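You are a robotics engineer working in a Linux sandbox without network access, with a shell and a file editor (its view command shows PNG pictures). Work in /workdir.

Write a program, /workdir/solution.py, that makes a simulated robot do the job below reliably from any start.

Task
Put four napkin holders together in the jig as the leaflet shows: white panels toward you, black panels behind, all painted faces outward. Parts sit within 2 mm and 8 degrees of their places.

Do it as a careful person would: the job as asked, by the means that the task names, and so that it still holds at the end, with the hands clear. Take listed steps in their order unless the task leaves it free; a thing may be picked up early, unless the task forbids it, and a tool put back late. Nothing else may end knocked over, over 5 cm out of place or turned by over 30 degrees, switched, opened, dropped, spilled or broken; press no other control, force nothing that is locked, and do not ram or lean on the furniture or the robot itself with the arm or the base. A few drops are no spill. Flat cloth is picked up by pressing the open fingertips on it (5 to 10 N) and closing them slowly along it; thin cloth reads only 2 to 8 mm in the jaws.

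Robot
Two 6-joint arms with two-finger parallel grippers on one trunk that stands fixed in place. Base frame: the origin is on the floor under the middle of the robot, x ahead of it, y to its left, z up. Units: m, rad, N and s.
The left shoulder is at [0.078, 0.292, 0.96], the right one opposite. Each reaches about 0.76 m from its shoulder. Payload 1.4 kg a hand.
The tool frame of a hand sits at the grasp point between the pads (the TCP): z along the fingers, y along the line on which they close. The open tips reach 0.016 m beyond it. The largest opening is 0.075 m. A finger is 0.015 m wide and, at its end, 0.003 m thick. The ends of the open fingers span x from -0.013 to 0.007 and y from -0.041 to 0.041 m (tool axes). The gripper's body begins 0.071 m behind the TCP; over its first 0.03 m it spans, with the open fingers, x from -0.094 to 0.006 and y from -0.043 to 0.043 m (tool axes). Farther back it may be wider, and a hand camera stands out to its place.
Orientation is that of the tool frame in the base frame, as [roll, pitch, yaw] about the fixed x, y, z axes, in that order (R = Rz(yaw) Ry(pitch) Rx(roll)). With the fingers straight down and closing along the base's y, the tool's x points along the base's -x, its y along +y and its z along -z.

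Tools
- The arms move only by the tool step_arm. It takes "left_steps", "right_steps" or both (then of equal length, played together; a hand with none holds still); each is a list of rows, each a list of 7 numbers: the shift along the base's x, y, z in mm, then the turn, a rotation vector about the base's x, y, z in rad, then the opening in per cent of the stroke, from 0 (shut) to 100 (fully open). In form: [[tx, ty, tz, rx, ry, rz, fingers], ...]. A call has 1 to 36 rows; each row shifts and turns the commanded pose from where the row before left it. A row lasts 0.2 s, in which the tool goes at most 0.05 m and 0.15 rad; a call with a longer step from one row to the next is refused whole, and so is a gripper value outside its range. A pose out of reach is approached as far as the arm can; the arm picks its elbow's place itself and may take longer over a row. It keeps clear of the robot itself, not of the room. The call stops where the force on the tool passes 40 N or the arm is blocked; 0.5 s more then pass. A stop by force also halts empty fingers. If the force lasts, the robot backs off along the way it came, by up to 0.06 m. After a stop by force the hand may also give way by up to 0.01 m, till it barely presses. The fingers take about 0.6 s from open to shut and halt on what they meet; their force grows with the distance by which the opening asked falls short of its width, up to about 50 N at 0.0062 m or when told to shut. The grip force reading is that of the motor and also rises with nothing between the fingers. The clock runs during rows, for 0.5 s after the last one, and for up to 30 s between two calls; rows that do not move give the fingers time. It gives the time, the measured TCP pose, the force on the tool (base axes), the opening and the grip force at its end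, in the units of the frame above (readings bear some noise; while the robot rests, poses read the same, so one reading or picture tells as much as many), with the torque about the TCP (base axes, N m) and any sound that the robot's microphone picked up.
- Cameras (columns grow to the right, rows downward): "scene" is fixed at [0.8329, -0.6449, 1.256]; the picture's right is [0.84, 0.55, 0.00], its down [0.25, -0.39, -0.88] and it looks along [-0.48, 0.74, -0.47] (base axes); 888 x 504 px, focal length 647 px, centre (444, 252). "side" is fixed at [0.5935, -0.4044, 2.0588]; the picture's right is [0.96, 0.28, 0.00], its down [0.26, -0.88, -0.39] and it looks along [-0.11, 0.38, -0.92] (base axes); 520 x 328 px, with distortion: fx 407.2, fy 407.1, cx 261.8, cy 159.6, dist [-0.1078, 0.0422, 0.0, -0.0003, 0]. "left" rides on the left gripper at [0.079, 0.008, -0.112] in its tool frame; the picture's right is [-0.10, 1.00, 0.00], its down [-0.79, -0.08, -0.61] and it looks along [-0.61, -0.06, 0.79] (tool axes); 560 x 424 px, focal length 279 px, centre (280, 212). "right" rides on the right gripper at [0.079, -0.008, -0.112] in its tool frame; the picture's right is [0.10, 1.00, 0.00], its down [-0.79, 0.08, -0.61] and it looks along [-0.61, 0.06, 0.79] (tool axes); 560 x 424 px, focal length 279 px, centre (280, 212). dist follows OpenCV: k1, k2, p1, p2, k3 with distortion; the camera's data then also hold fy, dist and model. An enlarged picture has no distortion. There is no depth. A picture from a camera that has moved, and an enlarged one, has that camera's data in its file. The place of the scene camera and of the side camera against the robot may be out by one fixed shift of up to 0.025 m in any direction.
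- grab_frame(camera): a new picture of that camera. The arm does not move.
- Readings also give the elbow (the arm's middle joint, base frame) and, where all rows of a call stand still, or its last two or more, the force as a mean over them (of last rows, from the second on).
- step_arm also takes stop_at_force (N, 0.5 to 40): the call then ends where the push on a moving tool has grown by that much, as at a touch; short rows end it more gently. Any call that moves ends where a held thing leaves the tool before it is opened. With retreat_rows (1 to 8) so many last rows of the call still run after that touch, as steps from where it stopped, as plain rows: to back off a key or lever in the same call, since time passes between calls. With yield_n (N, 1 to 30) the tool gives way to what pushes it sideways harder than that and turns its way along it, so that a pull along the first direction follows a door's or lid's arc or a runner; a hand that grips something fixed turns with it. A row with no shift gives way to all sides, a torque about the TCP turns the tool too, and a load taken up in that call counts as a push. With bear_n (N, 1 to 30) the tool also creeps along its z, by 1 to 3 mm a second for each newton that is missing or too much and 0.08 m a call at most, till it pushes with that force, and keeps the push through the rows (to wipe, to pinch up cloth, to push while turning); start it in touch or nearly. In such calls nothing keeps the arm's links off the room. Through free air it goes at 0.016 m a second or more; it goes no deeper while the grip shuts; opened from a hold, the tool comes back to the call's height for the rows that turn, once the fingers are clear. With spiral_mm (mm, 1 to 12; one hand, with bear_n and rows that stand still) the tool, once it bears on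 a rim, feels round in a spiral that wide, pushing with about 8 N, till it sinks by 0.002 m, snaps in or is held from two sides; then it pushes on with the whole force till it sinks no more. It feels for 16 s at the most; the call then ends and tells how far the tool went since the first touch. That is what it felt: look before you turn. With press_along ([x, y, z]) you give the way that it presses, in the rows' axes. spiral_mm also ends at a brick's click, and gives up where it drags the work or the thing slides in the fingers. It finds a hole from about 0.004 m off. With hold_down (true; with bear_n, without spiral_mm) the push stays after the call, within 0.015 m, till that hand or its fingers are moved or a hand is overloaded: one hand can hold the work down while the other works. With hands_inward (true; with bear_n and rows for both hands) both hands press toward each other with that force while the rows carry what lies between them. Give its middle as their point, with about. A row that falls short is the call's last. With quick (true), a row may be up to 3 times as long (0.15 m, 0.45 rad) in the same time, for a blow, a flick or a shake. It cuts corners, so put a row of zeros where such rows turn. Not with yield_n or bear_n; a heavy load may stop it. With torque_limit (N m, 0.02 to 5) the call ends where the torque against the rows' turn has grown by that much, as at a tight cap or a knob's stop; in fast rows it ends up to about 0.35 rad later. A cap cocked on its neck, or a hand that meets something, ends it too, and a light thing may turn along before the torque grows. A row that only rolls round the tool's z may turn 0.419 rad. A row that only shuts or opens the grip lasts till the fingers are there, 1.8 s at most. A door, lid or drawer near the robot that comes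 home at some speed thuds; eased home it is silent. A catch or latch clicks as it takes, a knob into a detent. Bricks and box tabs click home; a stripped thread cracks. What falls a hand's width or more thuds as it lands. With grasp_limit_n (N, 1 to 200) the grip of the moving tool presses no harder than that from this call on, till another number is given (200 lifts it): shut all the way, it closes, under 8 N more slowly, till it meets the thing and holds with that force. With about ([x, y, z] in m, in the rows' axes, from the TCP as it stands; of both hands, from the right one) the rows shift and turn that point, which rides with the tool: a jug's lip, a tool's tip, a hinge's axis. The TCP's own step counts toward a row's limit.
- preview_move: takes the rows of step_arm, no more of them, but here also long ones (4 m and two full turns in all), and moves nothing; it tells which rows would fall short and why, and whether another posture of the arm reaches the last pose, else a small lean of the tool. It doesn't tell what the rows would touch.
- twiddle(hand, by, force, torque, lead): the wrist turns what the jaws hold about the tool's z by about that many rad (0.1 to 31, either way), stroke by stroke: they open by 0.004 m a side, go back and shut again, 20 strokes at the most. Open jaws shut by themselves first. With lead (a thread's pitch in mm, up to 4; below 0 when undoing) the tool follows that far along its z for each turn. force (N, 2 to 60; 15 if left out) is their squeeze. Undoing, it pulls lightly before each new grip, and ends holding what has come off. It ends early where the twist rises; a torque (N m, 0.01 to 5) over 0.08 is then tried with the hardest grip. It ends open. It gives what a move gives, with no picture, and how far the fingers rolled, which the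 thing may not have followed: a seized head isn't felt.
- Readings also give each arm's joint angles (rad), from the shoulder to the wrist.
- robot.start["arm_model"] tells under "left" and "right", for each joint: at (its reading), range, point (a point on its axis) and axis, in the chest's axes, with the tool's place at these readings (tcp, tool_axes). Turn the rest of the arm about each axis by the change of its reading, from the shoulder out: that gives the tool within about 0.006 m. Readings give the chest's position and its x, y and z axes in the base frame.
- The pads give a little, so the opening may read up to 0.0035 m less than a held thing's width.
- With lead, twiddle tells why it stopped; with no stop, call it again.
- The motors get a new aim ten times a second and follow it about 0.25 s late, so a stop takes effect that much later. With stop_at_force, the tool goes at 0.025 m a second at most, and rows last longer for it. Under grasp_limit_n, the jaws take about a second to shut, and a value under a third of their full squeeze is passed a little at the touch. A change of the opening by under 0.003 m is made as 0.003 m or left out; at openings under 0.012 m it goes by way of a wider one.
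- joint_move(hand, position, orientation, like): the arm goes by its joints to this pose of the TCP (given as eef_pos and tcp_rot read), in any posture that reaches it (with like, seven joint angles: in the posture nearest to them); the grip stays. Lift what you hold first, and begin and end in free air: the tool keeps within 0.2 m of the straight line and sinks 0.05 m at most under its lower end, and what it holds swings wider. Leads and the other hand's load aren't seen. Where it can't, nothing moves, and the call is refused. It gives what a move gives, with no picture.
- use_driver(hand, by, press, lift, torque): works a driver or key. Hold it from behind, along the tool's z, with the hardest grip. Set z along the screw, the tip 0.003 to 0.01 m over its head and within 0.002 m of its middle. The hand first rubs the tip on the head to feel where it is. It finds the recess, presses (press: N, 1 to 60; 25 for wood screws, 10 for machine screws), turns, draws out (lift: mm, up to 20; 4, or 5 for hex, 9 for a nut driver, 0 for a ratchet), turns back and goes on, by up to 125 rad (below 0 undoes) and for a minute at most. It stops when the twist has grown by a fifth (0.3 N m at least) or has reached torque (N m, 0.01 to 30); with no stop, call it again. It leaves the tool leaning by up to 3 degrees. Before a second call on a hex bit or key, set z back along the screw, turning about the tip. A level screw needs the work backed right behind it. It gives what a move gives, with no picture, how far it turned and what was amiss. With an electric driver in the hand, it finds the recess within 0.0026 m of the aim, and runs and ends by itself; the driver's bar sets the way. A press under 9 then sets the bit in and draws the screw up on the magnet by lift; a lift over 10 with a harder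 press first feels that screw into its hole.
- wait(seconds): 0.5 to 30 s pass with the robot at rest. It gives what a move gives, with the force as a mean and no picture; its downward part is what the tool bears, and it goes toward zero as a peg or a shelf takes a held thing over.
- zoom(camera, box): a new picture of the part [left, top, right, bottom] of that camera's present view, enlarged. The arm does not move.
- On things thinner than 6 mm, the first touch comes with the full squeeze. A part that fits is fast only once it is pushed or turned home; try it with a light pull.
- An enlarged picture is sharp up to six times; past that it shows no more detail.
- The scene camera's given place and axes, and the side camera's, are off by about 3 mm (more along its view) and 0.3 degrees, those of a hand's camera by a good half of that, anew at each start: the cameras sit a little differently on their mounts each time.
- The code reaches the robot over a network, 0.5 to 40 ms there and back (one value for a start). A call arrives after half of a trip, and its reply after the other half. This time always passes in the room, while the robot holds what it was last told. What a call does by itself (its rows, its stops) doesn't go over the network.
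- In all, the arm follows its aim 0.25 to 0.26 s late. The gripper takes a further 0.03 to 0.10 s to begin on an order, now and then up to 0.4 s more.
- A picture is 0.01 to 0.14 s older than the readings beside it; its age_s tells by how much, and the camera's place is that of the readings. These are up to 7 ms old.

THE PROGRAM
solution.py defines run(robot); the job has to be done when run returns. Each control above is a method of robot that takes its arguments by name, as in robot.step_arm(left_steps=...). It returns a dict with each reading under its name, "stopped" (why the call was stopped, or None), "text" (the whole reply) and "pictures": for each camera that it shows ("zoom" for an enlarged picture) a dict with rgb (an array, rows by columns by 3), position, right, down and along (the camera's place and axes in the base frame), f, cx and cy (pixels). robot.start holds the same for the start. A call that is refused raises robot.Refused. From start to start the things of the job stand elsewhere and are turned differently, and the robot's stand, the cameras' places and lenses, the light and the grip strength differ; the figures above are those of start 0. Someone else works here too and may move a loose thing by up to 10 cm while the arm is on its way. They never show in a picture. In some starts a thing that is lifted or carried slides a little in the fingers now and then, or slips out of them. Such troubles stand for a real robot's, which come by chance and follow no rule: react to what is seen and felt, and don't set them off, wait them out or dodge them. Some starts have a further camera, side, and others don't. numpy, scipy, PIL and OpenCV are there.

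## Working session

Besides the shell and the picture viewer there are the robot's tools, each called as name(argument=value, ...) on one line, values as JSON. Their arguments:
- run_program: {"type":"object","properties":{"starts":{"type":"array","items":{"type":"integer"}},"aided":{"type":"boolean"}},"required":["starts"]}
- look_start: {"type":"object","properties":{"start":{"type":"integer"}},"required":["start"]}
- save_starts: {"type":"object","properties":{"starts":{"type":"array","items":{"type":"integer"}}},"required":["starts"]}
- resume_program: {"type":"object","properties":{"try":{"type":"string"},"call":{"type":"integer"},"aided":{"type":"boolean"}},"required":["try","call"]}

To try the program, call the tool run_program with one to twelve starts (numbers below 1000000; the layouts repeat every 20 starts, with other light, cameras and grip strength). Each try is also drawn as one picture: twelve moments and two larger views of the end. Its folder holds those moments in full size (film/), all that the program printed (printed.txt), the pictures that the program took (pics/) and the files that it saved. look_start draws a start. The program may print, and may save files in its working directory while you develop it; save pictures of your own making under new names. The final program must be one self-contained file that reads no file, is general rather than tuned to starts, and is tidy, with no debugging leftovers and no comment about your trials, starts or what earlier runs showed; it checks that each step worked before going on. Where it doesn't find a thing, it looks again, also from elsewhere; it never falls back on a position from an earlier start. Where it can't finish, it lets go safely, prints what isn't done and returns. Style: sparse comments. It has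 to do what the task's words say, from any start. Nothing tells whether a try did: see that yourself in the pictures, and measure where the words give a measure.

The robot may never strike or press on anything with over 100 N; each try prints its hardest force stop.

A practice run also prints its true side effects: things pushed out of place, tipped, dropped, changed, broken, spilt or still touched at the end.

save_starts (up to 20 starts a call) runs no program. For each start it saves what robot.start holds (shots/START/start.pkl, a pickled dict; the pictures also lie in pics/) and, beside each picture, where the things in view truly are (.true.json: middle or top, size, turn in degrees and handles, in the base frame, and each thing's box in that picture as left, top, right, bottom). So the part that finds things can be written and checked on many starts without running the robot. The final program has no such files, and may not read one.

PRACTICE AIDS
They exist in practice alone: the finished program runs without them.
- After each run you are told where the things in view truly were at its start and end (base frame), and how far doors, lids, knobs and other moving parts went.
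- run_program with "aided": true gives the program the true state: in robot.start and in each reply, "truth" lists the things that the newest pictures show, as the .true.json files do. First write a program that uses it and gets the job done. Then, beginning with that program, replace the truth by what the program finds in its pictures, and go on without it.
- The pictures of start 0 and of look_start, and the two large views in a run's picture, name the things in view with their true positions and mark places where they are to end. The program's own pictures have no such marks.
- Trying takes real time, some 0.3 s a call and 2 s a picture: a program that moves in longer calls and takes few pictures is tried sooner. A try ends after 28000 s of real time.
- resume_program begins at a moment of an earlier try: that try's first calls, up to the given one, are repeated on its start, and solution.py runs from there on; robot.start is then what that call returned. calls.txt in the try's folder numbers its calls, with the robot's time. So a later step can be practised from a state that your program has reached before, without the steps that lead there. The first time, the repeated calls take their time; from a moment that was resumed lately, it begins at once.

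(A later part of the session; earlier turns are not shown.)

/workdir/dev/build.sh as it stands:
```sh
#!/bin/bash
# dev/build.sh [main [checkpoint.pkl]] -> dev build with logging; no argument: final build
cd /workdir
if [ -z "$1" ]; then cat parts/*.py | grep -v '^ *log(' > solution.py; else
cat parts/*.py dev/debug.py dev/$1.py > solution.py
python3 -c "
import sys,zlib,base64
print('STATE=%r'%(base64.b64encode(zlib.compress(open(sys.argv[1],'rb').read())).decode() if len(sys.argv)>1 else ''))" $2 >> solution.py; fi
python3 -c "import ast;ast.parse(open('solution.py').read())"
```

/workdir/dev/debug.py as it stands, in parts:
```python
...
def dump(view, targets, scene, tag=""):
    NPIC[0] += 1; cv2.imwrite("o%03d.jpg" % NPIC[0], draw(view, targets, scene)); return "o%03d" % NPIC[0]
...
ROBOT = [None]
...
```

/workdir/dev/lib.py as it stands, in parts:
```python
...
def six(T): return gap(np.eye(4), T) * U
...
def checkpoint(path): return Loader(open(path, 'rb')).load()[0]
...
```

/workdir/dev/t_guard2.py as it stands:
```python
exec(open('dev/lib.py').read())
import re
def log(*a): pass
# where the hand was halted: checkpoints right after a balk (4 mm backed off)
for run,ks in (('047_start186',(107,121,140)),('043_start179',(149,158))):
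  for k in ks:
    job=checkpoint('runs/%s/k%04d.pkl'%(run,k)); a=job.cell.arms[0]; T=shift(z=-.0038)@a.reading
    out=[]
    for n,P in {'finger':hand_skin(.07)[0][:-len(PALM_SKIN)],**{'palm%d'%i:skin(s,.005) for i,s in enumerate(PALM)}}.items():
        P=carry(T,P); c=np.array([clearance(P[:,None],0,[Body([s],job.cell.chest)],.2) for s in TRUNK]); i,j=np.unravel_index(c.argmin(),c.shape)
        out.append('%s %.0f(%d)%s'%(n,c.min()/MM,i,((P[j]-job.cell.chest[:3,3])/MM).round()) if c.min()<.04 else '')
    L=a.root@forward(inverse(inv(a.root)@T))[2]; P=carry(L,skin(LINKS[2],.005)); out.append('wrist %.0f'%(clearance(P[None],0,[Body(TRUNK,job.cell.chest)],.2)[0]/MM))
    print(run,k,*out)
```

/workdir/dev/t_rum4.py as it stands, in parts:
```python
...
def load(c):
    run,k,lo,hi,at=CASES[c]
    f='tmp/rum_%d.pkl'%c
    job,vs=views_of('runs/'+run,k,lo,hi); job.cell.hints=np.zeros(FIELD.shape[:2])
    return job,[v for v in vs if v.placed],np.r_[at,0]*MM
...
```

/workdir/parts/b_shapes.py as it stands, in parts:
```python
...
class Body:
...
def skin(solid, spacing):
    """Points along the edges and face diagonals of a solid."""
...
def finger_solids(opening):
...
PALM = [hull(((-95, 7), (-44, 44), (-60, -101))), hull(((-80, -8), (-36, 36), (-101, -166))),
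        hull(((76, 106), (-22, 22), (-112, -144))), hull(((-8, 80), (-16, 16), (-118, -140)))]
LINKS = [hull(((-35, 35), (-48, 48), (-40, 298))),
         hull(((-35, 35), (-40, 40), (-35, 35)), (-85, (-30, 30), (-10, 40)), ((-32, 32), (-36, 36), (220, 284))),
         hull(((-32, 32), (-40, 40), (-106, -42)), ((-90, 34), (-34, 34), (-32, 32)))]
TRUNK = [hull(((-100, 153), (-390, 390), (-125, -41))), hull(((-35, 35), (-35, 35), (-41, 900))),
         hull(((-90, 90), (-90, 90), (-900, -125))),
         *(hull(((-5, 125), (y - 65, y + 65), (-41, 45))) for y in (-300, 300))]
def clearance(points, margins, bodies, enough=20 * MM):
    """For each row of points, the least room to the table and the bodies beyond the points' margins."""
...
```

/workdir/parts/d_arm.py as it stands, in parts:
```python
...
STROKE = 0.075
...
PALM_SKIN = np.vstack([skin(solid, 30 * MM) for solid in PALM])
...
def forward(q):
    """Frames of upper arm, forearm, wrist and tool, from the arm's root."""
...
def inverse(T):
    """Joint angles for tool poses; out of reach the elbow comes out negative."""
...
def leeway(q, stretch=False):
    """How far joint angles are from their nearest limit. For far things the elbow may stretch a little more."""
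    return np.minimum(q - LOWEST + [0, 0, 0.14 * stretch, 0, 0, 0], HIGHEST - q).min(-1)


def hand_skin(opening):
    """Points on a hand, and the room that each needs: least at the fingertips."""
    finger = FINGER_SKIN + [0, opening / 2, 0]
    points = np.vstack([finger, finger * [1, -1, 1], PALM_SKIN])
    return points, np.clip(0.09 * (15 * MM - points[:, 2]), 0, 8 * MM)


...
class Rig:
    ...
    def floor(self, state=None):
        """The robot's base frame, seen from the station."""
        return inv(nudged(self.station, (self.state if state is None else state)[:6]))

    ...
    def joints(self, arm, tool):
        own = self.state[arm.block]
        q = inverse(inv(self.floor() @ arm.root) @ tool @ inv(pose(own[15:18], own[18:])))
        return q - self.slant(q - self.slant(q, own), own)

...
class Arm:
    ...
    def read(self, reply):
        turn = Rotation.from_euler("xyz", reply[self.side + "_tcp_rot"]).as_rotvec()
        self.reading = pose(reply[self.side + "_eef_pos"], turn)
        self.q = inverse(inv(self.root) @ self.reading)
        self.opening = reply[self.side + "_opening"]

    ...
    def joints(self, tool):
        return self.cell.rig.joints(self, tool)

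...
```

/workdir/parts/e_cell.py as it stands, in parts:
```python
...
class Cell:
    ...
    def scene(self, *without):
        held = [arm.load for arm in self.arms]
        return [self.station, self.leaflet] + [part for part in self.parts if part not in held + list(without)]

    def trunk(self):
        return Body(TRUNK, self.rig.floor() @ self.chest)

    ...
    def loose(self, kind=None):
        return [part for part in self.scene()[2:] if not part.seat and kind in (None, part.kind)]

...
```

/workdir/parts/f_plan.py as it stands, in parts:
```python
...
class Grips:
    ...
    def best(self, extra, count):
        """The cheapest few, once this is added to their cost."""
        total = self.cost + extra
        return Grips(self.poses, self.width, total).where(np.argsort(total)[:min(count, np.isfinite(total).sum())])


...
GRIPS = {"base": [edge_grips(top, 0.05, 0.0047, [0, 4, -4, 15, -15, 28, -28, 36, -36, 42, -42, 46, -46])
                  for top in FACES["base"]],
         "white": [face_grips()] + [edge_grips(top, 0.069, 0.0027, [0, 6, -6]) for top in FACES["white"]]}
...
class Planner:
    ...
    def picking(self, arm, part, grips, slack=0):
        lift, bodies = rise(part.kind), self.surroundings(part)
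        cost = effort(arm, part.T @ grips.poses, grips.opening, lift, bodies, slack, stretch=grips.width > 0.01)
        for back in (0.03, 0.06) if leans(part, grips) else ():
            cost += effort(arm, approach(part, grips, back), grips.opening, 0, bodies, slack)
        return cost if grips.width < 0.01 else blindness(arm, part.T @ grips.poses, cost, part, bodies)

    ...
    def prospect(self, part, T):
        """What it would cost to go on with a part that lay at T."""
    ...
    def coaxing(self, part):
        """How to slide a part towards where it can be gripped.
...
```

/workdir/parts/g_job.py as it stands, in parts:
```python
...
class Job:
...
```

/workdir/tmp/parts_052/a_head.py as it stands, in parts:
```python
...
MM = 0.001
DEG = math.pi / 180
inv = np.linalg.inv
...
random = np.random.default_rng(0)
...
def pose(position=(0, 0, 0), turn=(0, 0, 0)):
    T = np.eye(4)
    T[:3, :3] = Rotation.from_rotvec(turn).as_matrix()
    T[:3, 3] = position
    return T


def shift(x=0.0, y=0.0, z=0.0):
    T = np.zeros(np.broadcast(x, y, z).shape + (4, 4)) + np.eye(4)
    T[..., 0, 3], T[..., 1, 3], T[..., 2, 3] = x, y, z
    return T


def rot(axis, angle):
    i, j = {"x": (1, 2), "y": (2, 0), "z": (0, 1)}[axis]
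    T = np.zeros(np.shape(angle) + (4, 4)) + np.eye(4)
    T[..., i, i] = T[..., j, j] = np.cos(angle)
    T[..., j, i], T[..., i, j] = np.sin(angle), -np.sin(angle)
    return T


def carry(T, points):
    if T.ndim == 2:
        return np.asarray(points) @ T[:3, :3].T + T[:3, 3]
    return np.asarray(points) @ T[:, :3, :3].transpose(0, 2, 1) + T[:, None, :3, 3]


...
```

```bash
cd /workdir; cat > dev/t_near3.py <<'E'
exec(open('dev/lib.py').read())
def log(*a): pass
job=checkpoint(sys.argv[1]); cell=job.cell; plan=job.plan; plan.failures=0
p=min(cell.loose('base'),key=lambda p:p.T[0,3]); arm=cell.arms[0]; arm.barred=[]; places=[x for x in job.steps[0] if not x.part]
print('base in floor frame', six(inv(cell.rig.floor())@p.T))
def detail(tool,opening):
    q=arm.joints(tool); F=forward(q); out=[]
    T=arm.root@F[-1]
    for n,P in {'finger':hand_skin(opening)[0][:-len(PALM_SKIN)],**{'palm%d'%i:skin(s,.005) for i,s in enumerate(PALM)}}.items():
        P=carry(T,P); c=np.array([clearance(P[:,None],0,[Body([s],cell.chest)],.2) for s in TRUNK]); i,j=np.unravel_index(c.argmin(),c.shape)
        out.append('%s %.0f(%d)%s'%(n,c.min()/MM,i,((P[j]-cell.chest[:3,3])/MM).round()) if c.min()<.05 else '')
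    P=carry(arm.root@F[2],skin(LINKS[2],.005)); out.append('wrist %.0f'%(clearance(P[None],0,[Body(TRUNK,cell.chest)],.2)[0]/MM))
    return ' '.join(out)
for gi,g in enumerate(GRIPS['base']):
  for slack in (0,1):
    c=plan.picking(arm,p,g,slack); h=g.best(c,3000); print(gi,slack,len(h.poses))
    for k in range(min(12,len(h.poses))): print('  ',six(h.poses[k]),'%.1f'%h.cost[k],arm.joints(p.T@h.poses[k]),detail(p.T@h.poses[k],h.opening))
t=time.time(); w=plan.coaxing(p); print(time.time()-t, plan.prospect(p,p.T), w and (w[0].side,six(w[1]),w[2]/MM,w[3],six(w[4]),plan.prospect(p,w[4]),detail(w[1],0)))
E
python3 dev/t_near3.py runs/054_start305/k0121.pkl
```

```text
base in floor frame [201.06 381.3  762.3   -2.52   1.27 -45.91]
0 0 11
   [ 32.4    2.44   8.67  -1.49 166.52 -13.11] 45.3 [0.37 0.2  2.33 0.72 0.26 1.14] finger 21(0)[ 174.  336. -120.] palm0 35(0)[ 188.  350. -124.]  palm2 35(0)[153. 425. -91.] palm3 34(0)[176. 415. -82.] wrist 56
   [ 24.4    2.44   8.67  -1.49 166.52 -13.11] 48.0 [0.41 0.2  2.33 0.73 0.25 1.18] finger 15(0)[ 168.  342. -120.] palm0 30(0)[ 183.  356. -124.] palm1 46(0)[199. 363. -83.] palm2 41(0)[148. 431. -91.] palm3 34(0)[178. 414. -80.] wrist 50
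   [ 30.66   2.36   8.86  -2.16 160.05 -12.6 ] 48.6 [0.47 0.18 2.36 0.71 0.35 1.23] finger 15(0)[ 168.  341. -122.] palm0 26(0)[179. 370. -88.] palm1 39(0)[192. 384. -38.] palm2 42(0)[ 143.  432. -103.] palm3 33(0)[176. 414. -87.] wrist 43
   [ 13.19   2.49   8.27  -0.77 172.98 -13.61] 49.3 [0.37 0.22 2.32 0.76 0.15 1.15] finger 13(0)[ 166.  345. -118.] palm0 27(0)[ 180.  360. -122.] palm1 47(0)[200. 363. -83.] palm2 43(0)[150. 433. -81.] palm3 36(0)[176. 417. -74.] wrist 55
   [ 36.66   0.    12.49   0.   160.5    0.  ] 50.5 [0.39 0.02 2.5  0.55 0.3  1.15] finger 11(0)[ 163.  329. -128.] palm0 17(0)[170. 354. -90.] palm1 24(0)[177. 362. -37.] palm2 27(0)[ 136.  417. -101.] palm3 15(0)[163. 400. -85.] wrist 29
   [ 40.66   0.    12.49   0.   160.5    0.  ] 50.6 [0.37 0.02 2.5  0.54 0.3  1.13] finger 13(0)[ 166.  326. -128.] palm0 20(0)[173. 351. -90.] palm1 27(0)[180. 359. -37.] palm2 24(0)[ 139.  414. -101.] palm3 14(0)[163. 400. -87.] wrist 32
   [ 22.66   2.36   8.86  -2.16 160.05 -12.6 ] 52.3 [0.51 0.18 2.36 0.72 0.35 1.27] finger 9(0)[ 162.  347. -122.] palm0 20(0)[173. 376. -88.] palm1 33(0)[186. 390. -38.] palm2 48(0)[ 138.  438. -102.] palm3 34(0)[174. 417. -85.] wrist 39
   [ 24.4    0.    12.31   0.   167.     0.  ] 53.4 [0.35 0.04 2.48 0.59 0.2  1.12] finger 6(0)[ 159.  333. -125.] palm0 17(0)[170. 355. -86.] palm1 28(0)[181. 358. -38.] palm2 29(0)[135. 419. -90.] palm3 15(0)[163. 401. -77.] wrist 34
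   [ 30.66   0.    12.49   0.   160.5    0.  ] 53.5 [0.42 0.01 2.5  0.56 0.31 1.18] finger 7(0)[ 159.  333. -128.] palm0 13(0)[166. 358. -90.] palm1 20(0)[173. 367. -37.] palm2 32(0)[ 132.  422. -101.] palm3 15(0)[163. 401. -84.] wrist 24
   [ 38.99   0.    12.44   0.   154.     0.  ] 53.6 [0.48 0.01 2.52 0.53 0.42 1.23] finger 9(0)[ 160.  331. -131.] palm0 11(0)[164. 359. -95.] palm1 13(0)[166. 374. -38.] palm2 32(0)[ 131.  422. -114.] palm3 15(0)[164. 400. -91.] wrist 16
   [ 11.4    2.44   8.67  -1.49 166.52 -13.11] 54.2 [0.47 0.19 2.35 0.74 0.25 1.24] finger 6(0)[ 159.  351. -119.] palm0 20(0)[ 173.  365. -124.] palm1 37(0)[190. 372. -83.]  palm3 35(0)[176. 417. -78.] wrist 42
0 1 29
   [ 38.4    2.44   8.67  -1.49 166.52 -13.11] 3.9 [0.34 0.21 2.32 0.72 0.26 1.12] finger 25(0)[ 178.  331. -120.] palm0 39(0)[ 192.  346. -124.]  palm2 31(0)[158. 421. -91.] palm3 33(0)[177. 413. -83.] wrist 61
   [ 26.19   2.49   8.27  -0.77 172.98 -13.61] 4.8 [0.31 0.24 2.3  0.75 0.16 1.1 ] finger 22(0)[ 175.  336. -118.] palm0 36(0)[ 189.  350. -122.]  palm2 34(0)[159. 423. -81.] palm3 35(0)[178. 414. -75.] wrist 65
   [ 32.4    2.44   8.67  -1.49 166.52 -13.11] 45.3 [0.37 0.2  2.33 0.72 0.26 1.14] finger 21(0)[ 174.  336. -120.] palm0 35(0)[ 188.  350. -124.]  palm2 35(0)[153. 425. -91.] palm3 34(0)[176. 415. -82.] wrist 56
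   [ 36.66   2.36   8.86  -2.16 160.05 -12.6 ] 46.4 [0.44 0.18 2.35 0.7  0.36 1.2 ] finger 19(0)[ 172.  337. -122.] palm0 30(0)[183. 366. -88.] palm1 43(0)[196. 380. -38.] palm2 38(0)[ 147.  428. -103.] palm3 32(0)[173. 415. -89.] wrist 46
   [ 38.4    0.    12.31   0.   167.     0.  ] 47.3 [0.28 0.05 2.46 0.57 0.19 1.05] finger 16(0)[ 169.  323. -125.] palm0 26(0)[179. 344. -86.] palm1 38(0)[190. 348. -38.] palm2 19(0)[145. 409. -90.] palm3 14(0)[163. 400. -80.] wrist 45
   [ 34.19   0.    11.91   0.   173.5    0.  ] 47.6 [0.21 0.1  2.42 0.61 0.09 0.99] finger 18(0)[ 171.  321. -124.] palm0 31(0)[184. 339. -84.] palm1 46(0)[199. 338. -41.] palm2 14(0)[150. 404. -80.] palm3 15(0)[162. 401. -73.] wrist 56
   [ 24.4    2.44   8.67  -1.49 166.52 -13.11] 47.9 [0.41 0.2  2.33 0.73 0.25 1.18] finger 15(0)[ 168.  342. -120.] palm0 30(0)[ 183.  356. -124.] palm1 46(0)[199. 363. -83.] palm2 41(0)[148. 431. -91.] palm3 34(0)[178. 414. -80.] wrist 50
   [ 26.19   0.    11.91   0.   173.5    0.  ] 48.6 [0.25 0.09 2.44 0.61 0.09 1.03] finger 13(0)[ 166.  327. -124.] palm0 26(0)[179. 345. -84.] palm1 41(0)[194. 344. -41.] palm2 20(0)[145. 410. -80.] palm3 15(0)[163. 401. -72.] wrist 50
   [ 30.66   2.36   8.86  -2.16 160.05 -12.6 ] 48.6 [0.47 0.18 2.36 0.71 0.35 1.23] finger 15(0)[ 168.  341. -122.] palm0 26(0)[179. 370. -88.] palm1 39(0)[192. 384. -38.] palm2 42(0)[ 143.  432. -103.] palm3 33(0)[176. 414. -87.] wrist 43
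   [ 32.4    0.    12.31   0.   167.     0.  ] 49.1 [0.31 0.05 2.47 0.58 0.2  1.08] finger 12(0)[ 165.  327. -125.] palm0 22(0)[175. 349. -86.] palm1 33(0)[186. 352. -38.] palm2 23(0)[141. 413. -90.] palm3 15(0)[162. 401. -79.] wrist 40
   [ 13.19   2.49   8.27  -0.77 172.98 -13.61] 49.3 [0.37 0.22 2.32 0.76 0.15 1.15] finger 13(0)[ 166.  345. -118.] palm0 27(0)[ 180.  360. -122.] palm1 47(0)[200. 363. -83.] palm2 43(0)[150. 433. -81.] palm3 36(0)[176. 417. -74.] wrist 55
   [ 42.4    0.    12.31   0.   167.     0.  ] 49.4 [0.26 0.06 2.45 0.57 0.19 1.03] finger 19(0)[ 172.  320. -125.] palm0 29(0)[182. 342. -86.] palm1 40(0)[193. 345. -38.] palm2 16(0)[148. 406. -90.] palm3 14(0)[162. 401. -81.] wrist 48
1 0 0
1 1 0
23.794448375701904 213.84079951373977 ('left', array([-367.06,   56.3 ,   39.94,  141.62,  -87.38,   24.19]), array([-14.59,  82.72,   0.  ]), False, array([-388.31,  120.99,    5.5 ,   -0.  ,   -0.  ,   -1.58]), np.float64(0.3798115842428779), 'finger 38(0)[ 186.  397. -142.] palm0 32(0)[ 180.  407. -119.]  palm2 31(0)[183. 327. -38.] palm3 44(0)[197. 350. -42.] wrist 86')
```

View /workdir/runs/054_start305/film/08_234s.png

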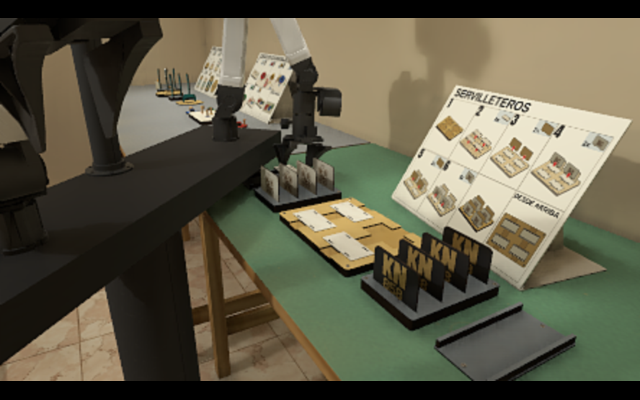

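```bash
cd /workdir; dev/lg.sh runs/054_start305 "cam|fit" 126 133 170;  dev/lg.sh runs/054_start305 "cam|fit" 143 149 170; dev/lg.sh runs/054_start305 "cam|fit" 178 186 170; sed -n 60,127p parts/b_shapes.py
```

```text
 230.5 c127 cam l127 0.88 152 [0.47 0.9 0.55 0.22 -0.05 -0.02] o114
 230.5 c128 fit base ['l128z'] 1.00 354 moved [0.03 -0.13 -0.24 2.88 -0.19 0.17] at [-375.08 46.02 21.28 0.16 0.05 -1.41] o115
 230.5 c128 fit base ['l128z'] 0.94 330 moved [0.1 0.11 0.25 -0.09 -0.02 -0.02] at [-374.49 45.89 20.52 -0.09 -0.02 -1.43] o116
 232.1 c130 fit base ['l130z'] 0.98 329 moved [-0.11 0.31 -0.02 0.07 0. -0.15] at [-374.6 46.2 20.5 -0.02 -0.02 -1.58] o117
 233.9 c132 fit base ['l132z'] 0.98 322 moved [0.06 -0.07 0.05 -0.04 0.08 -0.03] at [-374.54 46.14 20.55 -0.07 0.06 -1.61] o118
 255.3 c143 cam l143 0.83 158 [-0.53 0.19 0. 0.14 0.02 0.07] o124
 255.3 c144 fit base ['l144z'] 0.98 350 moved [0.2 -0.19 -0.77 1.7 0.14 0.17] at [-374.86 45.89 20.3 0.15 -0.18 178.49] o125
 255.3 c144 fit base ['l144z'] 0.98 353 moved [-0.01 0.04 0.03 -0.01 0.02 0.02] at [-374.86 45.93 20.33 0.03 0.02 178.51] o126
 256.8 c146 fit base ['l146z'] 0.95 322 moved [0.49 0.37 -0.16 0.15 -0.11 -0.09] at [-374.37 46.3 20.17 -0.13 -0.21 178.42] o127
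 258.6 c148 fit base ['l148z'] 0.87 299 moved [-0.3 0.32 0.28 0.15 0.08 0.03] at [-374.67 46.61 20.45 0. -0.44 178.45] o128
 301.9 c178 cam l178 0.60 142 [0.65 0.13 0.65 0.02 0.19 -0.13] o160
 301.9 c179 fit base ['l179z'] 0.96 321 moved [-0.12 0.13 0.1 -0.09 -0.01 0.21] at [-374.82 45.99 20.6 -0.09 -0.01 -1.43] o161
 301.9 c179 fit base ['l179z'] 0.96 318 moved [0.07 0.01 0.09 -0.04 -0.02 0.01] at [-374.61 45.95 20.43 -0.04 -0.02 -1.42] o162
 303.4 c181 fit base ['l181z'] 0.86 324 moved [-0.42 -0.12 0.25 0.1 0.08 -0.02] at [-375.03 45.83 20.68 0.06 0.06 -1.44] o163
 304.9 c183 fit base ['l183z'] 0.84 329 moved [0.7 -0.19 -0.19 0.06 0.09 -0.22] at [-374.34 45.64 20.49 0.12 0.15 -1.66] o164
    return [[(sx * x, sy * y) for x, y in ring][::sx * sy] for sx in (1, -1) for sy in (1, -1)]


def hull(*boxes):
    """The convex hull of boxes, each given by its x, y and z values in millimetres."""
    corners = np.vstack([grid(*box).T for box in boxes]) * MM
    shell = ConvexHull(corners)
    normals = np.unique(shell.equations[:, :3].round(6), axis=0)
    return Solid(corners[shell.vertices], normals, [METAL] * len(normals))


def moved(solid, T):
    return Solid(carry(T, solid.corners), solid.normals @ T[:3, :3].T, solid.colours, solid.edges)


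def skin(solid, spacing):
    """Points along the edges and face diagonals of a solid."""
    faces = ConvexHull(solid.corners).simplices
    pairs = {tuple(sorted(pair)) for face in faces for pair in itertools.combinations(face, 2)}
    lines = [np.linspace(*solid.corners[[a, b]], 2 + int(norm(solid.corners[a] - solid.corners[b]) / spacing))[1:-1]
             for a, b in sorted(pairs)]
    return np.vstack([solid.corners] + lines)


def station_solids():
    solids = [prism(oblong(-135, 135, -95, 95, [7] * 4), 0, 12.2, HOLLOW, CHAR)]
    rims = [oblong(-13.5, 13.5, -95, 95), oblong(-47, 47, -20.5, 20.5), *mirrors(oblong(-47, 47, 71.5, 95))[:2],
            *mirrors(oblong(81, 135, 71.5, 95, (7, 0, 0, 0))), *mirrors(oblong(81, 135, -20.5, 20.5))[::2],
            *mirrors(oblong(114.5, 135, -71.5, 71.5))[::2]]
    solids += [prism(ring, 12.2, 16, WOOD, CHAR) for ring in rims]
    # The rims show their edges on the pockets' floor, but are solid right down to the table.
    for rim in solids[1:]:
        rim.offsets[-2] = rim.low[2] = 0
    solids += [prism(ring, 0, 18.9, GREY, CHAR) for ring in mirrors(oblong(167.5, 292.5, -90, 90, [5] * 4))[::2]]
    solids += [prism(ring, 18.9, 18.92, SLOT, SLOT) for y in (24, 72)
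               for ring in mirrors(oblong(179, 281, y - 1.6, y + 1.6))]
    solids += [prism(ring, 0, 3, GREY, CHAR) for ring in mirrors(oblong(330, 420, -85, 85, [3] * 4))[::2]]
    solids += [prism(ring, 3, 14.9, GREY, CHAR) for x in (332, 412) for ring in mirrors(oblong(x, x + 6, -83, 83))[::2]]
    return solids


def base_solids():
    """Origin in the middle of the painted top."""
    slots = [prism(ring, z, z + 0.02, SLOT, SLOT, frame=frame)
             for z, frame in ((0, np.eye(4)), (5.1, rot("x", math.pi)))
             for ring in mirrors(oblong(18.85, 37.15, 18.5, 21.5))]
    return [prism(oblong(-50, 50, -25.1, 25.1), -5.1, 0, WHITE, CHAR, WOOD)] + slots


def panel_solids(colour):
    """Origin in the middle of the lower edge, painted face towards -y."""
    upright = rot("x", 90 * DEG)
    tabs = [prism(oblong(x - 9, x + 9, -5.1, 0), -1.45, 1.45, WOOD, WOOD, WOOD, upright) for x in (-28, 28)]
    return [prism(oblong(-50, 50, 0, 68.9, (8, 8, 0, 0)), -1.45, 1.45, PAINT[colour], RIM, WOOD, upright)] + tabs


def leaflet_solids(half_width=210):
    """Origin in the middle of the front foot."""
    sideways = rot("z", 90 * DEG) @ rot("x", 90 * DEG)
    wedge = prism([(0, 0), (193, 0), (134, 265)], -half_width, half_width, GREEN, PAPER, GREEN, sideways)
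    wedge.edges = wedge.edges[np.any(wedge.edges[:, 2:] == 2, axis=1)]
    return [wedge]


def fingertip_solids(opening):
    half = opening / MM / 2 + 0.2
    roots, ends = oblong(-23, 6, half + 0.2, half + 6.3), oblong(-5.3, 5.6, half, half + 3.1)
    return [prism(root, -4, 16, METAL, METAL, top_ring=end) for root, end in zip(mirrors(roots)[:2], mirrors(ends))]
```

```bash
cd /workdir; cat > dev/t_near4.py <<'E'
exec(open('dev/lib.py').read())
def log(*a): pass
for k,G,up in ((121,[32.4,2.44,8.67,-1.49,166.52,-13.11],7),(139,[-30.66,-2.36,8.86,-168.64,-2.28,28.98],5.7),(156,[36.66,0,12.49,0,160.5,0],8),(175,[24.4,2.44,8.67,-1.49,166.52,-13.11],0)):
    job=checkpoint('runs/054_start305/k%04d.pkl'%k); cell=job.cell; arm=cell.arms[0]
    p=min(cell.loose('base'),key=lambda p:p.T[0,3]); G=np.array(G)/U
    T=shift(-.3746,.0461,.0205)@rot('z',-1.6*DEG+(math.pi if k==139 else 0))
    tool=shift(z=up*MM)@T@pose(G[:3],G[3:]); op=.0648 if k==139 else .0696
    print(k,six(tool))
    fs=finger_solids(op)
    for n,s in [*[('f%d'%i,s) for i,s in enumerate(fs)],*[('p%d'%i,s) for i,s in enumerate(PALM)]]:
        L=skin(s,.003); P=carry(tool,L)
        for b in cell.scene(p)+[cell.trunk()]:
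            c=clearance(P[:,None],0,[b],.03)
            if c.min()<.0135: print('   ',n,getattr(b,'kind','station' if b is cell.station else 'other'),(b.T[:3,3]/MM).round(),'%.1f'%(c.min()/MM),'at tool',(L[c.argmin()]/MM).round(),'world',(P[c.argmin()]/MM).round())
E
python3 dev/t_near4.py; python3 - <<'E'
import cv2
im=cv2.imread('/workdir/runs/054_start305/film/08_234s.png'); c=im[100:220,230:380]; c=cv2.resize(c,None,fx=6,fy=6,interpolation=cv2.INTER_CUBIC)
import numpy as np
c=(255*(c/255.)**.55).astype('uint8'); cv2.imwrite('/workdir/v/a.png',c)
E
```

```text
121 [-342.14   47.63   36.17    0.84  166.63  -13.38]
    f0 station [0. 0. 0.] 0.3 at tool [-2. 38. 16.] world [-336.   83.   15.]
    f3 station [0. 0. 0.] 11.4 at tool [  1. -35.  16.] world [-340.   11.   26.]
    f5 white [-230.   24.   12.] 11.2 at tool [-69. -35. -32.] world [-283.   19.   88.]
139 [-343.89   47.6    35.06    0.07  160.16  -12.99]
    f0 station [0. 0. 0.] 0.2 at tool [-2. 36. 16.] world [-336.   80.   15.]
    f0 other [ 93. 163.   2.] 12.7 at tool [ 6. 36. 16.] world [-343.   80.   13.]
    f0 white [-230.  -72.   12.] 12.7 at tool [ 6. 36. 16.] world [-343.   80.   13.]
    f0 white [-230.  -24.   12.] 12.7 at tool [ 6. 36. 16.] world [-343.   80.   13.]
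    f0 white [-230.   24.   12.] 12.7 at tool [ 6. 36. 16.] world [-343.   80.   13.]
    f0 white [-230.   72.   12.] 12.7 at tool [ 6. 36. 16.] world [-343.   80.   13.]
    f0 black [230. -72.  12.] 12.7 at tool [ 6. 36. 16.] world [-343.   80.   13.]
    f0 black [230. -24.  12.] 12.7 at tool [ 6. 36. 16.] world [-343.   80.   13.]
    f0 black [230.  24.  12.] 12.7 at tool [ 6. 36. 16.] world [-343.   80.   13.]
    f0 black [230.  72.  12.] 12.7 at tool [ 6. 36. 16.] world [-343.   80.   13.]
    f0 base [-64.  45.  18.] 12.7 at tool [ 6. 36. 16.] world [-343.   80.   13.]
    f0 base [ 64. -46.  18.] 12.7 at tool [ 6. 36. 16.] world [-343.   80.   13.]
    f0 base [-63. -46.  18.] 12.7 at tool [ 6. 36. 16.] world [-343.   80.   13.]
    f0 other [-252. -367.  219.] 12.7 at tool [ 6. 36. 16.] world [-343.   80.   13.]
    f3 station [0. 0. 0.] 10.3 at tool [  3. -32.  16.] world [-343.   13.   24.]
    f5 other [-252. -367.  219.] 11.7 at tool [  7. -66. -60.] world [-372.   -9.   99.]
156 [-337.95   45.08   40.99    2.24  160.49   -0.39]
    f0 station [0. 0. 0.] 9.1 at tool [ 6. 35. 16.] world [-337.   80.   24.]
    f3 station [0. 0. 0.] 9.2 at tool [  6. -35.  16.] world [-339.   10.   24.]
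    f5 other [-252. -367.  219.] 5.9 at tool [  7. -69. -60.] world [-366.  -23.   95.]
    p3 other [-252. -367.  219.] 12.5 at tool [  39.  -16. -118.] world [-414.   31.  139.]
175 [-350.14   47.86   29.17    0.84  166.63  -13.38]
    f0 station [0. 0. 0.] -0.5 at tool [-10.  35.  12.] world [-337.   80.   14.]
    f0 other [ 93. 163.   2.] 6.6 at tool [ 6. 38. 16.] world [-351.   83.    7.]
    f0 white [-230.  -72.   12.] 6.6 at tool [ 6. 38. 16.] world [-351.   83.    7.]
    f0 white [-230.  -24.   12.] 6.6 at tool [ 6. 38. 16.] world [-351.   83.    7.]
    f0 white [-230.   24.   12.] 6.6 at tool [ 6. 38. 16.] world [-351.   83.    7.]
    f0 white [-230.   72.   12.] 6.6 at tool [ 6. 38. 16.] world [-351.   83.    7.]
    f0 black [230. -72.  12.] 6.6 at tool [ 6. 38. 16.] world [-351.   83.    7.]
    f0 black [230. -24.  12.] 6.6 at tool [ 6. 38. 16.] world [-351.   83.    7.]
    f0 black [230.  24.  12.] 6.6 at tool [ 6. 38. 16.] world [-351.   83.    7.]
    f0 black [230.  72.  12.] 6.6 at tool [ 6. 38. 16.] world [-351.   83.    7.]
    f0 base [-64.  45.  18.] 6.6 at tool [ 6. 38. 16.] world [-351.   83.    7.]
    f0 base [ 64. -46.  18.] 6.6 at tool [ 6. 38. 16.] world [-351.   83.    7.]
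    f0 base [-63. -46.  18.] 6.6 at tool [ 6. 38. 16.] world [-351.   83.    7.]
    f0 other [-252. -367.  219.] 6.6 at tool [ 6. 38. 16.] world [-351.   83.    7.]
    f3 station [0. 0. 0.] 6.6 at tool [ -6. -35.  16.] world [-341.   11.   21.]
    f5 white [-230.   24.   12.] 10.0 at tool [-79. -35. -37.] world [-282.   20.   88.]
    f5 other [-252. -367.  219.] 10.5 at tool [  7. -69. -60.] world [-372.  -11.   96.]
```

View /workdir/v/a.png

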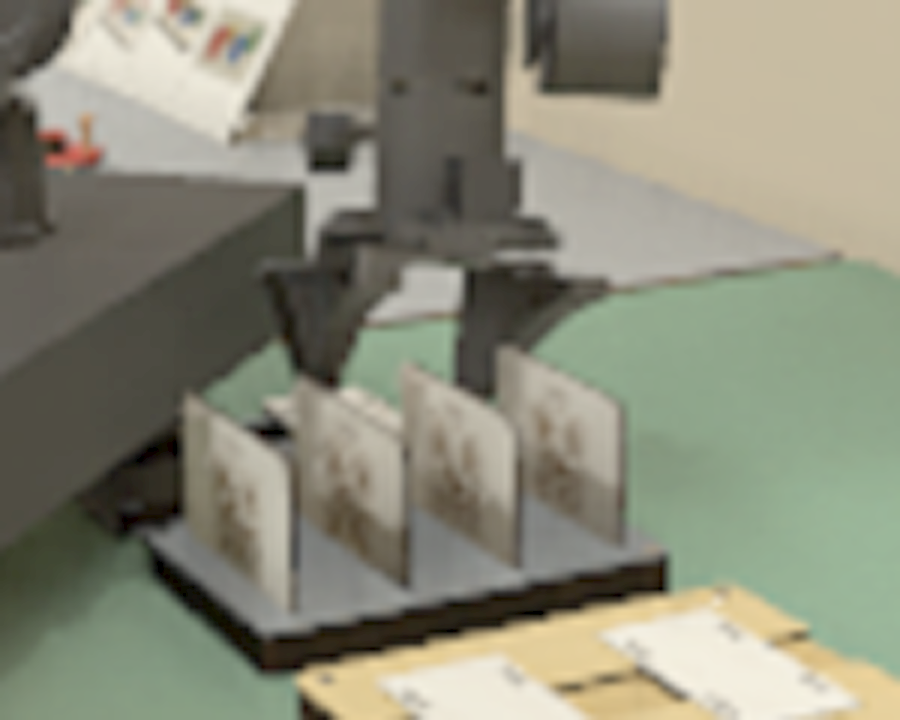

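```bash
cd /workdir; wc -l runs/053_start305/calls.txt; sed -n 120,124p runs/053_start305/calls.txt | cut -c1-300; grep -n -i "stop" runs/053_start305/calls.txt | cut -c1-200 | head -40; cat runs/053_start305/printed.txt | head
```

```text
271 runs/053_start305/calls.txt
120 217.5 s step_arm
121 219.2 s step_arm
122 226.2 s step_arm
123 227.1 s step_arm
124 227.2 s grab_frame
Stopped: the left arm is held back.
Not done: back right base, back left black, back right black, back left white, back right white, front left black, front right black, front left white, front right white.
```

```bash
cd /workdir; ls -t runs/053_start305 | head; python3 - <<'E'
import glob,json,os
import numpy as np
np.set_printoptions(precision=3,suppress=True)
fs=sorted(glob.glob('/workdir/runs/053_start305/pics/*.json'))
for f in fs[55:]:
    j=json.load(open(f)); print(os.path.basename(f),np.array(j['position']),np.array(j['along']),round(j['f']))
E
```

```text
film
printed.txt
pics
solution.py
calls.txt
film.png
151_zoom.json [0.168 0.446 0.879] [ 0.422 -0.643 -0.639] 545
154_zoom.json [0.167 0.446 0.869] [ 0.42  -0.643 -0.64 ] 507
157_scene.json [ 0.592 -0.676  1.135] [-0.246  0.894 -0.375] 596
160_left.json [0.171 0.441 1.022] [ 0.322 -0.426 -0.846] 279
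163_left.json [0.163 0.451 0.908] [ 0.409 -0.647 -0.644] 279
164_zoom.json [0.163 0.451 0.908] [ 0.408 -0.647 -0.644] 614
166_zoom.json [0.161 0.45  0.879] [ 0.42  -0.638 -0.645] 517
169_zoom.json [0.161 0.45  0.863] [ 0.421 -0.641 -0.642] 506
173_zoom.json [0.162 0.451 0.908] [ 0.421 -0.641 -0.642] 486
175_scene.json [ 0.592 -0.676  1.135] [-0.246  0.894 -0.375] 596
177_left.json [0.193 0.443 1.003] [ 0.337 -0.506 -0.794] 279
184_scene.json [ 0.592 -0.676  1.135] [-0.246  0.894 -0.375] 596
186_left.json [0.222 0.413 1.01 ] [-0.177  0.184 -0.967] 279
191_scene.json [ 0.592 -0.676  1.135] [-0.246  0.894 -0.375] 596
193_left.json [0.214 0.419 1.019] [-0.167  0.148 -0.975] 279
197_scene.json [ 0.592 -0.676  1.135] [-0.246  0.894 -0.375] 596
200_left.json [0.194 0.418 1.014] [ 0.029  0.194 -0.981] 279
205_scene.json [ 0.592 -0.676  1.135] [-0.246  0.894 -0.375] 596
207_left.json [0.238 0.408 1.011] [-0.261  0.197 -0.945] 279
212_scene.json [ 0.592 -0.676  1.135] [-0.246  0.894 -0.375] 596
214_left.json [0.266 0.343 0.996] [-0.272  0.477 -0.836] 279
219_scene.json [ 0.592 -0.676  1.135] [-0.246  0.894 -0.375] 596
221_left.json [0.242 0.349 1.007] [-0.087  0.446 -0.891] 279
225_left.json [0.258 0.284 0.915] [-0.12   0.584 -0.803] 279
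226_zoom.json [0.258 0.284 0.915] [-0.12   0.584 -0.803] 636
231_scene.json [ 0.592 -0.676  1.135] [-0.246  0.894 -0.375] 596
233_left.json [0.197 0.372 1.007] [ 0.1    0.343 -0.934] 279
238_scene.json [ 0.592 -0.676  1.135] [-0.246  0.894 -0.375] 596
246_right.json [0.184 0.196 1.035] [ 0.429  0.381 -0.819] 279
253_scene.json [ 0.592 -0.676  1.135] [-0.246  0.894 -0.375] 596
256_left.json [0.179 0.424 0.978] [ 0.182  0.19  -0.965] 279
260_scene.json [ 0.592 -0.676  1.135] [-0.246  0.894 -0.375] 596
263_left.json [0.192 0.444 0.981] [ 0.053  0.096 -0.994] 279
266_scene.json [ 0.592 -0.676  1.135] [-0.246  0.894 -0.375] 596
268_left.json [0.278 0.377 0.996] [-0.281  0.336 -0.899] 279
273_scene.json [ 0.592 -0.676  1.135] [-0.246  0.894 -0.375] 596
280_right.json [0.147 0.216 1.037] [ 0.521  0.279 -0.806] 279
290_scene.json [ 0.592 -0.676  1.135] [-0.246  0.894 -0.375] 596
293_left.json [0.217 0.344 1.007] [ 0.052  0.46  -0.886] 279
296_scene.json [ 0.592 -0.676  1.135] [-0.246  0.894 -0.375] 596
298_left.json [0.189 0.373 1.014] [ 0.192  0.318 -0.928] 279
```

View /workdir/runs/053_start305/sheet.png

```text
The path /workdir/runs/053_start305/sheet.png does not exist. Please provide a valid path.
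```

```bash
cd /workdir; python3 dev/t_guard2.py; head -c 1500 dev/t_prev.py; echo; head -c 1200 dev/t_prev2.py; grep -l preview runs/*/solution.py | head; grep -n -i "preview" dev/*.py | head
```

```text
047_start186 107 finger 14(0)[ 167.  315. -117.] palm0 25(0)[178. 341. -79.] palm1 35(0)[188. 347. -35.] palm2 16(0)[145. 406. -89.] palm3 13(0)[163. 398. -78.] wrist 42
047_start186 121 finger 9(0)[ 162.  319. -109.] palm0 18(0)[171. 350. -73.] palm1 26(0)[178. 358. -34.] palm2 23(0)[138. 413. -92.] palm3 13(0)[161. 400. -75.] wrist 27
047_start186 140 finger 15(0)[168. 313. -95.] palm0 21(0)[174. 347. -61.] palm1 30(0)[181. 354. -30.] palm2 18(0)[142. 408. -86.] palm3 12(0)[161. 399. -69.] wrist 34
043_start179 149 finger 14(0)[ 167.  320. -120.] palm0 23(0)[176. 347. -81.] palm1 28(0)[180. 354. -32.] palm2 24(0)[148. 414. -95.] palm3 17(0)[167. 400. -56.] wrist 33
043_start179 158 finger 16(0)[ 169.  317. -105.] palm0 22(0)[175. 347. -68.] palm1 28(0)[179. 353. -32.] palm2 22(0)[148. 412. -90.] palm3 16(0)[164. 401. -48.] wrist 31
exec(open('dev/lib.py').read())
import re
job=checkpoint('runs/027_start105/k0180.pkl'); cell=job.cell; arm=cell.arms[0]
globals()['TRUNK0']=TRUNK
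cell.trunk=lambda: Body(TRUNK, cell.rig.floor() @ cell.chest)
def parts_room(q,bodies):
    *links,tool=cell.rig.frames(arm,q[None]); out=[]
    pts,_=hand_skin(arm.opening)
    groups={'fing':pts[:2*len(FINGER_SKIN)],**{n:skin(s,.01) for n,s in zip(['palm','body','cam','stalk'],PALM)}}
    r={n:clearance(carry(tool,p),0,bodies,.06)[0] for n,p in groups.items()}
    r.update({n:clearance(carry(T,skin(s,.01)),0,bodies,.06)[0] for n,T,s in zip(['fore','wrist'],links[1:],LINKS[1:])})
    n=min(r,key=r.get); return '%s %.0f'%(n,r[n]*1e3)
print('stuck',parts_room(arm.q,[cell.trunk()]), arm.room(arm.q[None],[cell.trunk()])*1e3)
res={}
for name,qs,text in pickle.load(open('runs/028_start105/prev.pkl','rb')):
    m=re.search(r'\(row (\d+): ([^;]*);',text)
    bodies={"trunk":[cell.trunk()],"self":[],"other":arm.other.bodies()}
    if m:
        k=int(m[1])-1; why=m[2]; b=bodies['other' if 'other' in why else 'trunk' if 'body' in why else 'self']
        res.setdefault(why,[]).append('[%s|%s self %.0f]'%(parts_room(qs[k-1],b),parts_room(qs[k],b).split()[1],arm.room(qs[k][None],[])[0]*1e3) if b else '%.0f'%(arm.room(qs[k][None],[])[0]*1e3))
    else: res.setdefault('ok '+name,[]).append(parts_room(qs[-1],bodies[name]) if name!='self' else '%.0f'%(arm.room(qs[-1:],[])[0]*1e3))
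for k,v in res.items(): print(k,':',' '.join(v).replace(' self 20'
exec(open('dev/lib.py').read())
import re
job=checkpoint('runs/027_start105/k0180.pkl'); cell=job.cell; arm=cell.arms[0]
def cloud(q):
    *links,tool=(arm.root@T for T in forward(q))
    pts,_=hand_skin(arm.opening)
    g={'fing':carry(tool,pts[:2*len(FINGER_SKIN)]),**{n:carry(tool,skin(s,.01)) for n,s in zip(['palm','body','cam','stalk'],PALM)}}
    g.update({n:carry(T,skin(s,.01)) for n,T,s in zip(['fore','wrist'],links[1:],LINKS[1:])})
    return g,tool
T=[Body(TRUNK,shift(z=1)@cell.chest)]
def near(q):
    g,tool=cloud(q); out=[]
    for n,p in g.items():
        d=clearance((p+[0,0,1])[:,None],0,T,.08); k=d.argmin(); out.append((round(d[k]*1e3),n,((p[k]-[0,0,.96])*1e3).round().astype(int).tolist(),(carry(inv(tool),p[k])*1e3).round().astype(int).tolist()))
    return sorted(out)[:2]
print('stuck',near(arm.q))
for name,qs,text in pickle.load(open('runs/028_start105/prev.pkl','rb')):
    m=re.search(r'\(row (\d+): ([^;]*); short by ([0-9.]+)',text)
    if m and 'body' in m[2]:
        k=int(m[1])-1; a=near(qs[k])
        if a[0][0]>3: print('BLOCK',m[3],*a,qs[k])
    elif not m and name=='trunk': print('ok',near(qs[-1])[0])
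```

View /workdir/runs/053_start305/pics/226_zoom.png

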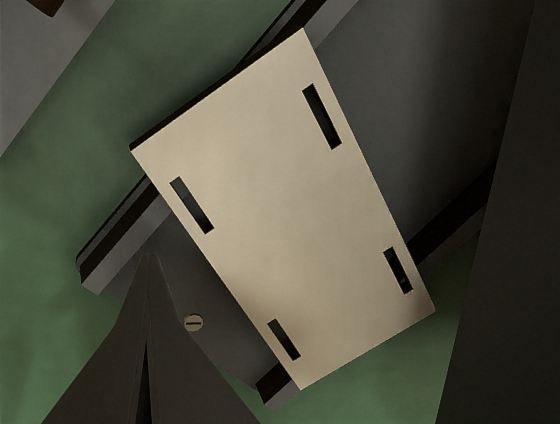

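```bash
cd /workdir; python3 dev/t_prev2.py 2>&1 | cut -c1-200 | head -60; grep -n "preview" -B12 -A10 runs/028_start105/solution.py | tail -60; python3 - <<'E'
import pickle
d=pickle.load(open('/workdir/runs/028_start105/prev.pkl','rb')); print(len(d)); 
seen=set()
for n,q,t in d:
    k=t[:25]+str('body' in t)
    if k not in seen: seen.add(k); print(n,len(q),t[:500])
E
```

```text
Traceback (most recent call last):
  File "/workdir/dev/t_prev2.py", line 3, in <module>
    job=checkpoint('runs/027_start105/k0180.pkl'); cell=job.cell; arm=cell.arms[0]
  File "<string>", line 15, in checkpoint
FileNotFoundError: [Errno 2] No such file or directory: 'runs/027_start105/k0180.pkl'grep: runs/028_start105/solution.py: No such file or directory
Traceback (most recent call last):
  File "<stdin>", line 2, in <module>
FileNotFoundError: [Errno 2] No such file or directory: '/workdir/runs/028_start105/prev.pkl'
```

```bash
cd /workdir; cat > dev/main_p.py <<'E'
def run(robot):
    ROBOT[0]=robot
    job=Job(robot); cell=job.cell; arm=cell.arms[0]; out=[]
    rng=np.random.default_rng(1); q0=arm.q
    while len(out)<260:
        T=shift(0.275,rng.uniform(.29,.46),rng.uniform(.775,.83))@rot("z",rng.uniform(-3.2,3.2))@rot("y",math.pi-rng.uniform(0,.5))@rot("z",rng.uniform(-3.2,3.2))
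        Ts=shift(x=-np.arange(0,27)*.004)@T; qs=inverse(inv(arm.root)@Ts); qs=qs[:np.argmin(np.r_[leeway(qs),-1]>0.0)]
        if len(qs)<15: continue
        op=rng.choice([0,.061,.07])
        cl=clearance(carry(arm.root@forward(qs)[-1],hand_skin(op)[0]),0,[Body(TRUNK,cell.chest)],.06)
        if cl[0]<.035 or cl[-1]>.004: continue
        path=np.vstack([np.linspace(q0,qs[0]-[0,.25,0,0,0,0],7),qs]); R=arm.root@forward(path)[-1]
        rows=[[*map(float,r[:3]/MM),*map(float,r[3:]),float(100*op/STROKE)] for r in map(gap,R,R[1:])]
        try: t=robot.preview_move(left_steps=rows)["text"]
        except robot.Refused as e: t="REFUSED %s"%e
        out.append((op,path[1:],t))
    pickle.dump((arm.root,cell.chest,out),open("prev.pkl","wb")); print(out[0][2])
E
dev/build.sh main_p
```

```text
(no output)
```

run_program(starts=[305])

```text
start 305: the program ran to its end; ended at 11 s after 260 calls; force stops 0; side effects: none; picture: runs/055_start305/film.png
truly, at the start (base frame, m): white panel middle [0.221, 0.193, 0.783], turned -45.0 degrees; white panel middle [0.255, 0.227, 0.783], turned -45.0 degrees; white panel middle [0.289, 0.261, 0.783], turned -45.0 degrees; white panel middle [0.323, 0.295, 0.783], turned -45.0 degrees; white base middle [0.314, 0.396, 0.743], turned 119.0 degrees; white base middle [0.202, 0.379, 0.758], turned -46.0 degrees; black panel middle [0.546, -0.132, 0.783], turned -45.0 degrees; black panel middle [0.58, -0.098, 0.783], turned -45.0 degrees; black panel middle [0.614, -0.064, 0.783], turned -45.0 degrees; black panel middle [0.648, -0.031, 0.783], turned -45.0 degrees; white base middle [0.483, 0.052, 0.759], turned 167.0 degrees; white base middle [0.501, -0.219, 0.743], turned 51.0 degrees; leaflet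 middle [0.694, 0.184, 0.873], turned -55.0 degrees
truly, at the end (base frame, m): white panel middle [0.221, 0.193, 0.783], turned -45.0 degrees; white panel middle [0.255, 0.227, 0.783], turned -45.0 degrees; white panel middle [0.289, 0.261, 0.783], turned -45.0 degrees; white panel middle [0.323, 0.295, 0.783], turned -45.0 degrees; white base middle [0.314, 0.396, 0.743], turned 119.0 degrees; white base middle [0.202, 0.379, 0.758], turned -46.0 degrees; black panel middle [0.546, -0.132, 0.783], turned -45.0 degrees; black panel middle [0.58, -0.098, 0.783], turned -45.0 degrees; black panel middle [0.614, -0.064, 0.783], turned -45.0 degrees; black panel middle [0.648, -0.031, 0.783], turned -45.0 degrees; white base middle [0.483, 0.052, 0.759], turned 167.0 degrees; white base middle [0.501, -0.219, 0.743], turned 51.0 degrees; leaflet middle [0.694, 0.184, 0.873], turned -55.0 degrees
left hand would fall short: row 26, 27, 28, 29, 30, 31, 32, 33 (row 26: the arm would meet the robot's body; short by 0.006 m and 0.0 rad; no clear posture reaches the last pose from here)
```

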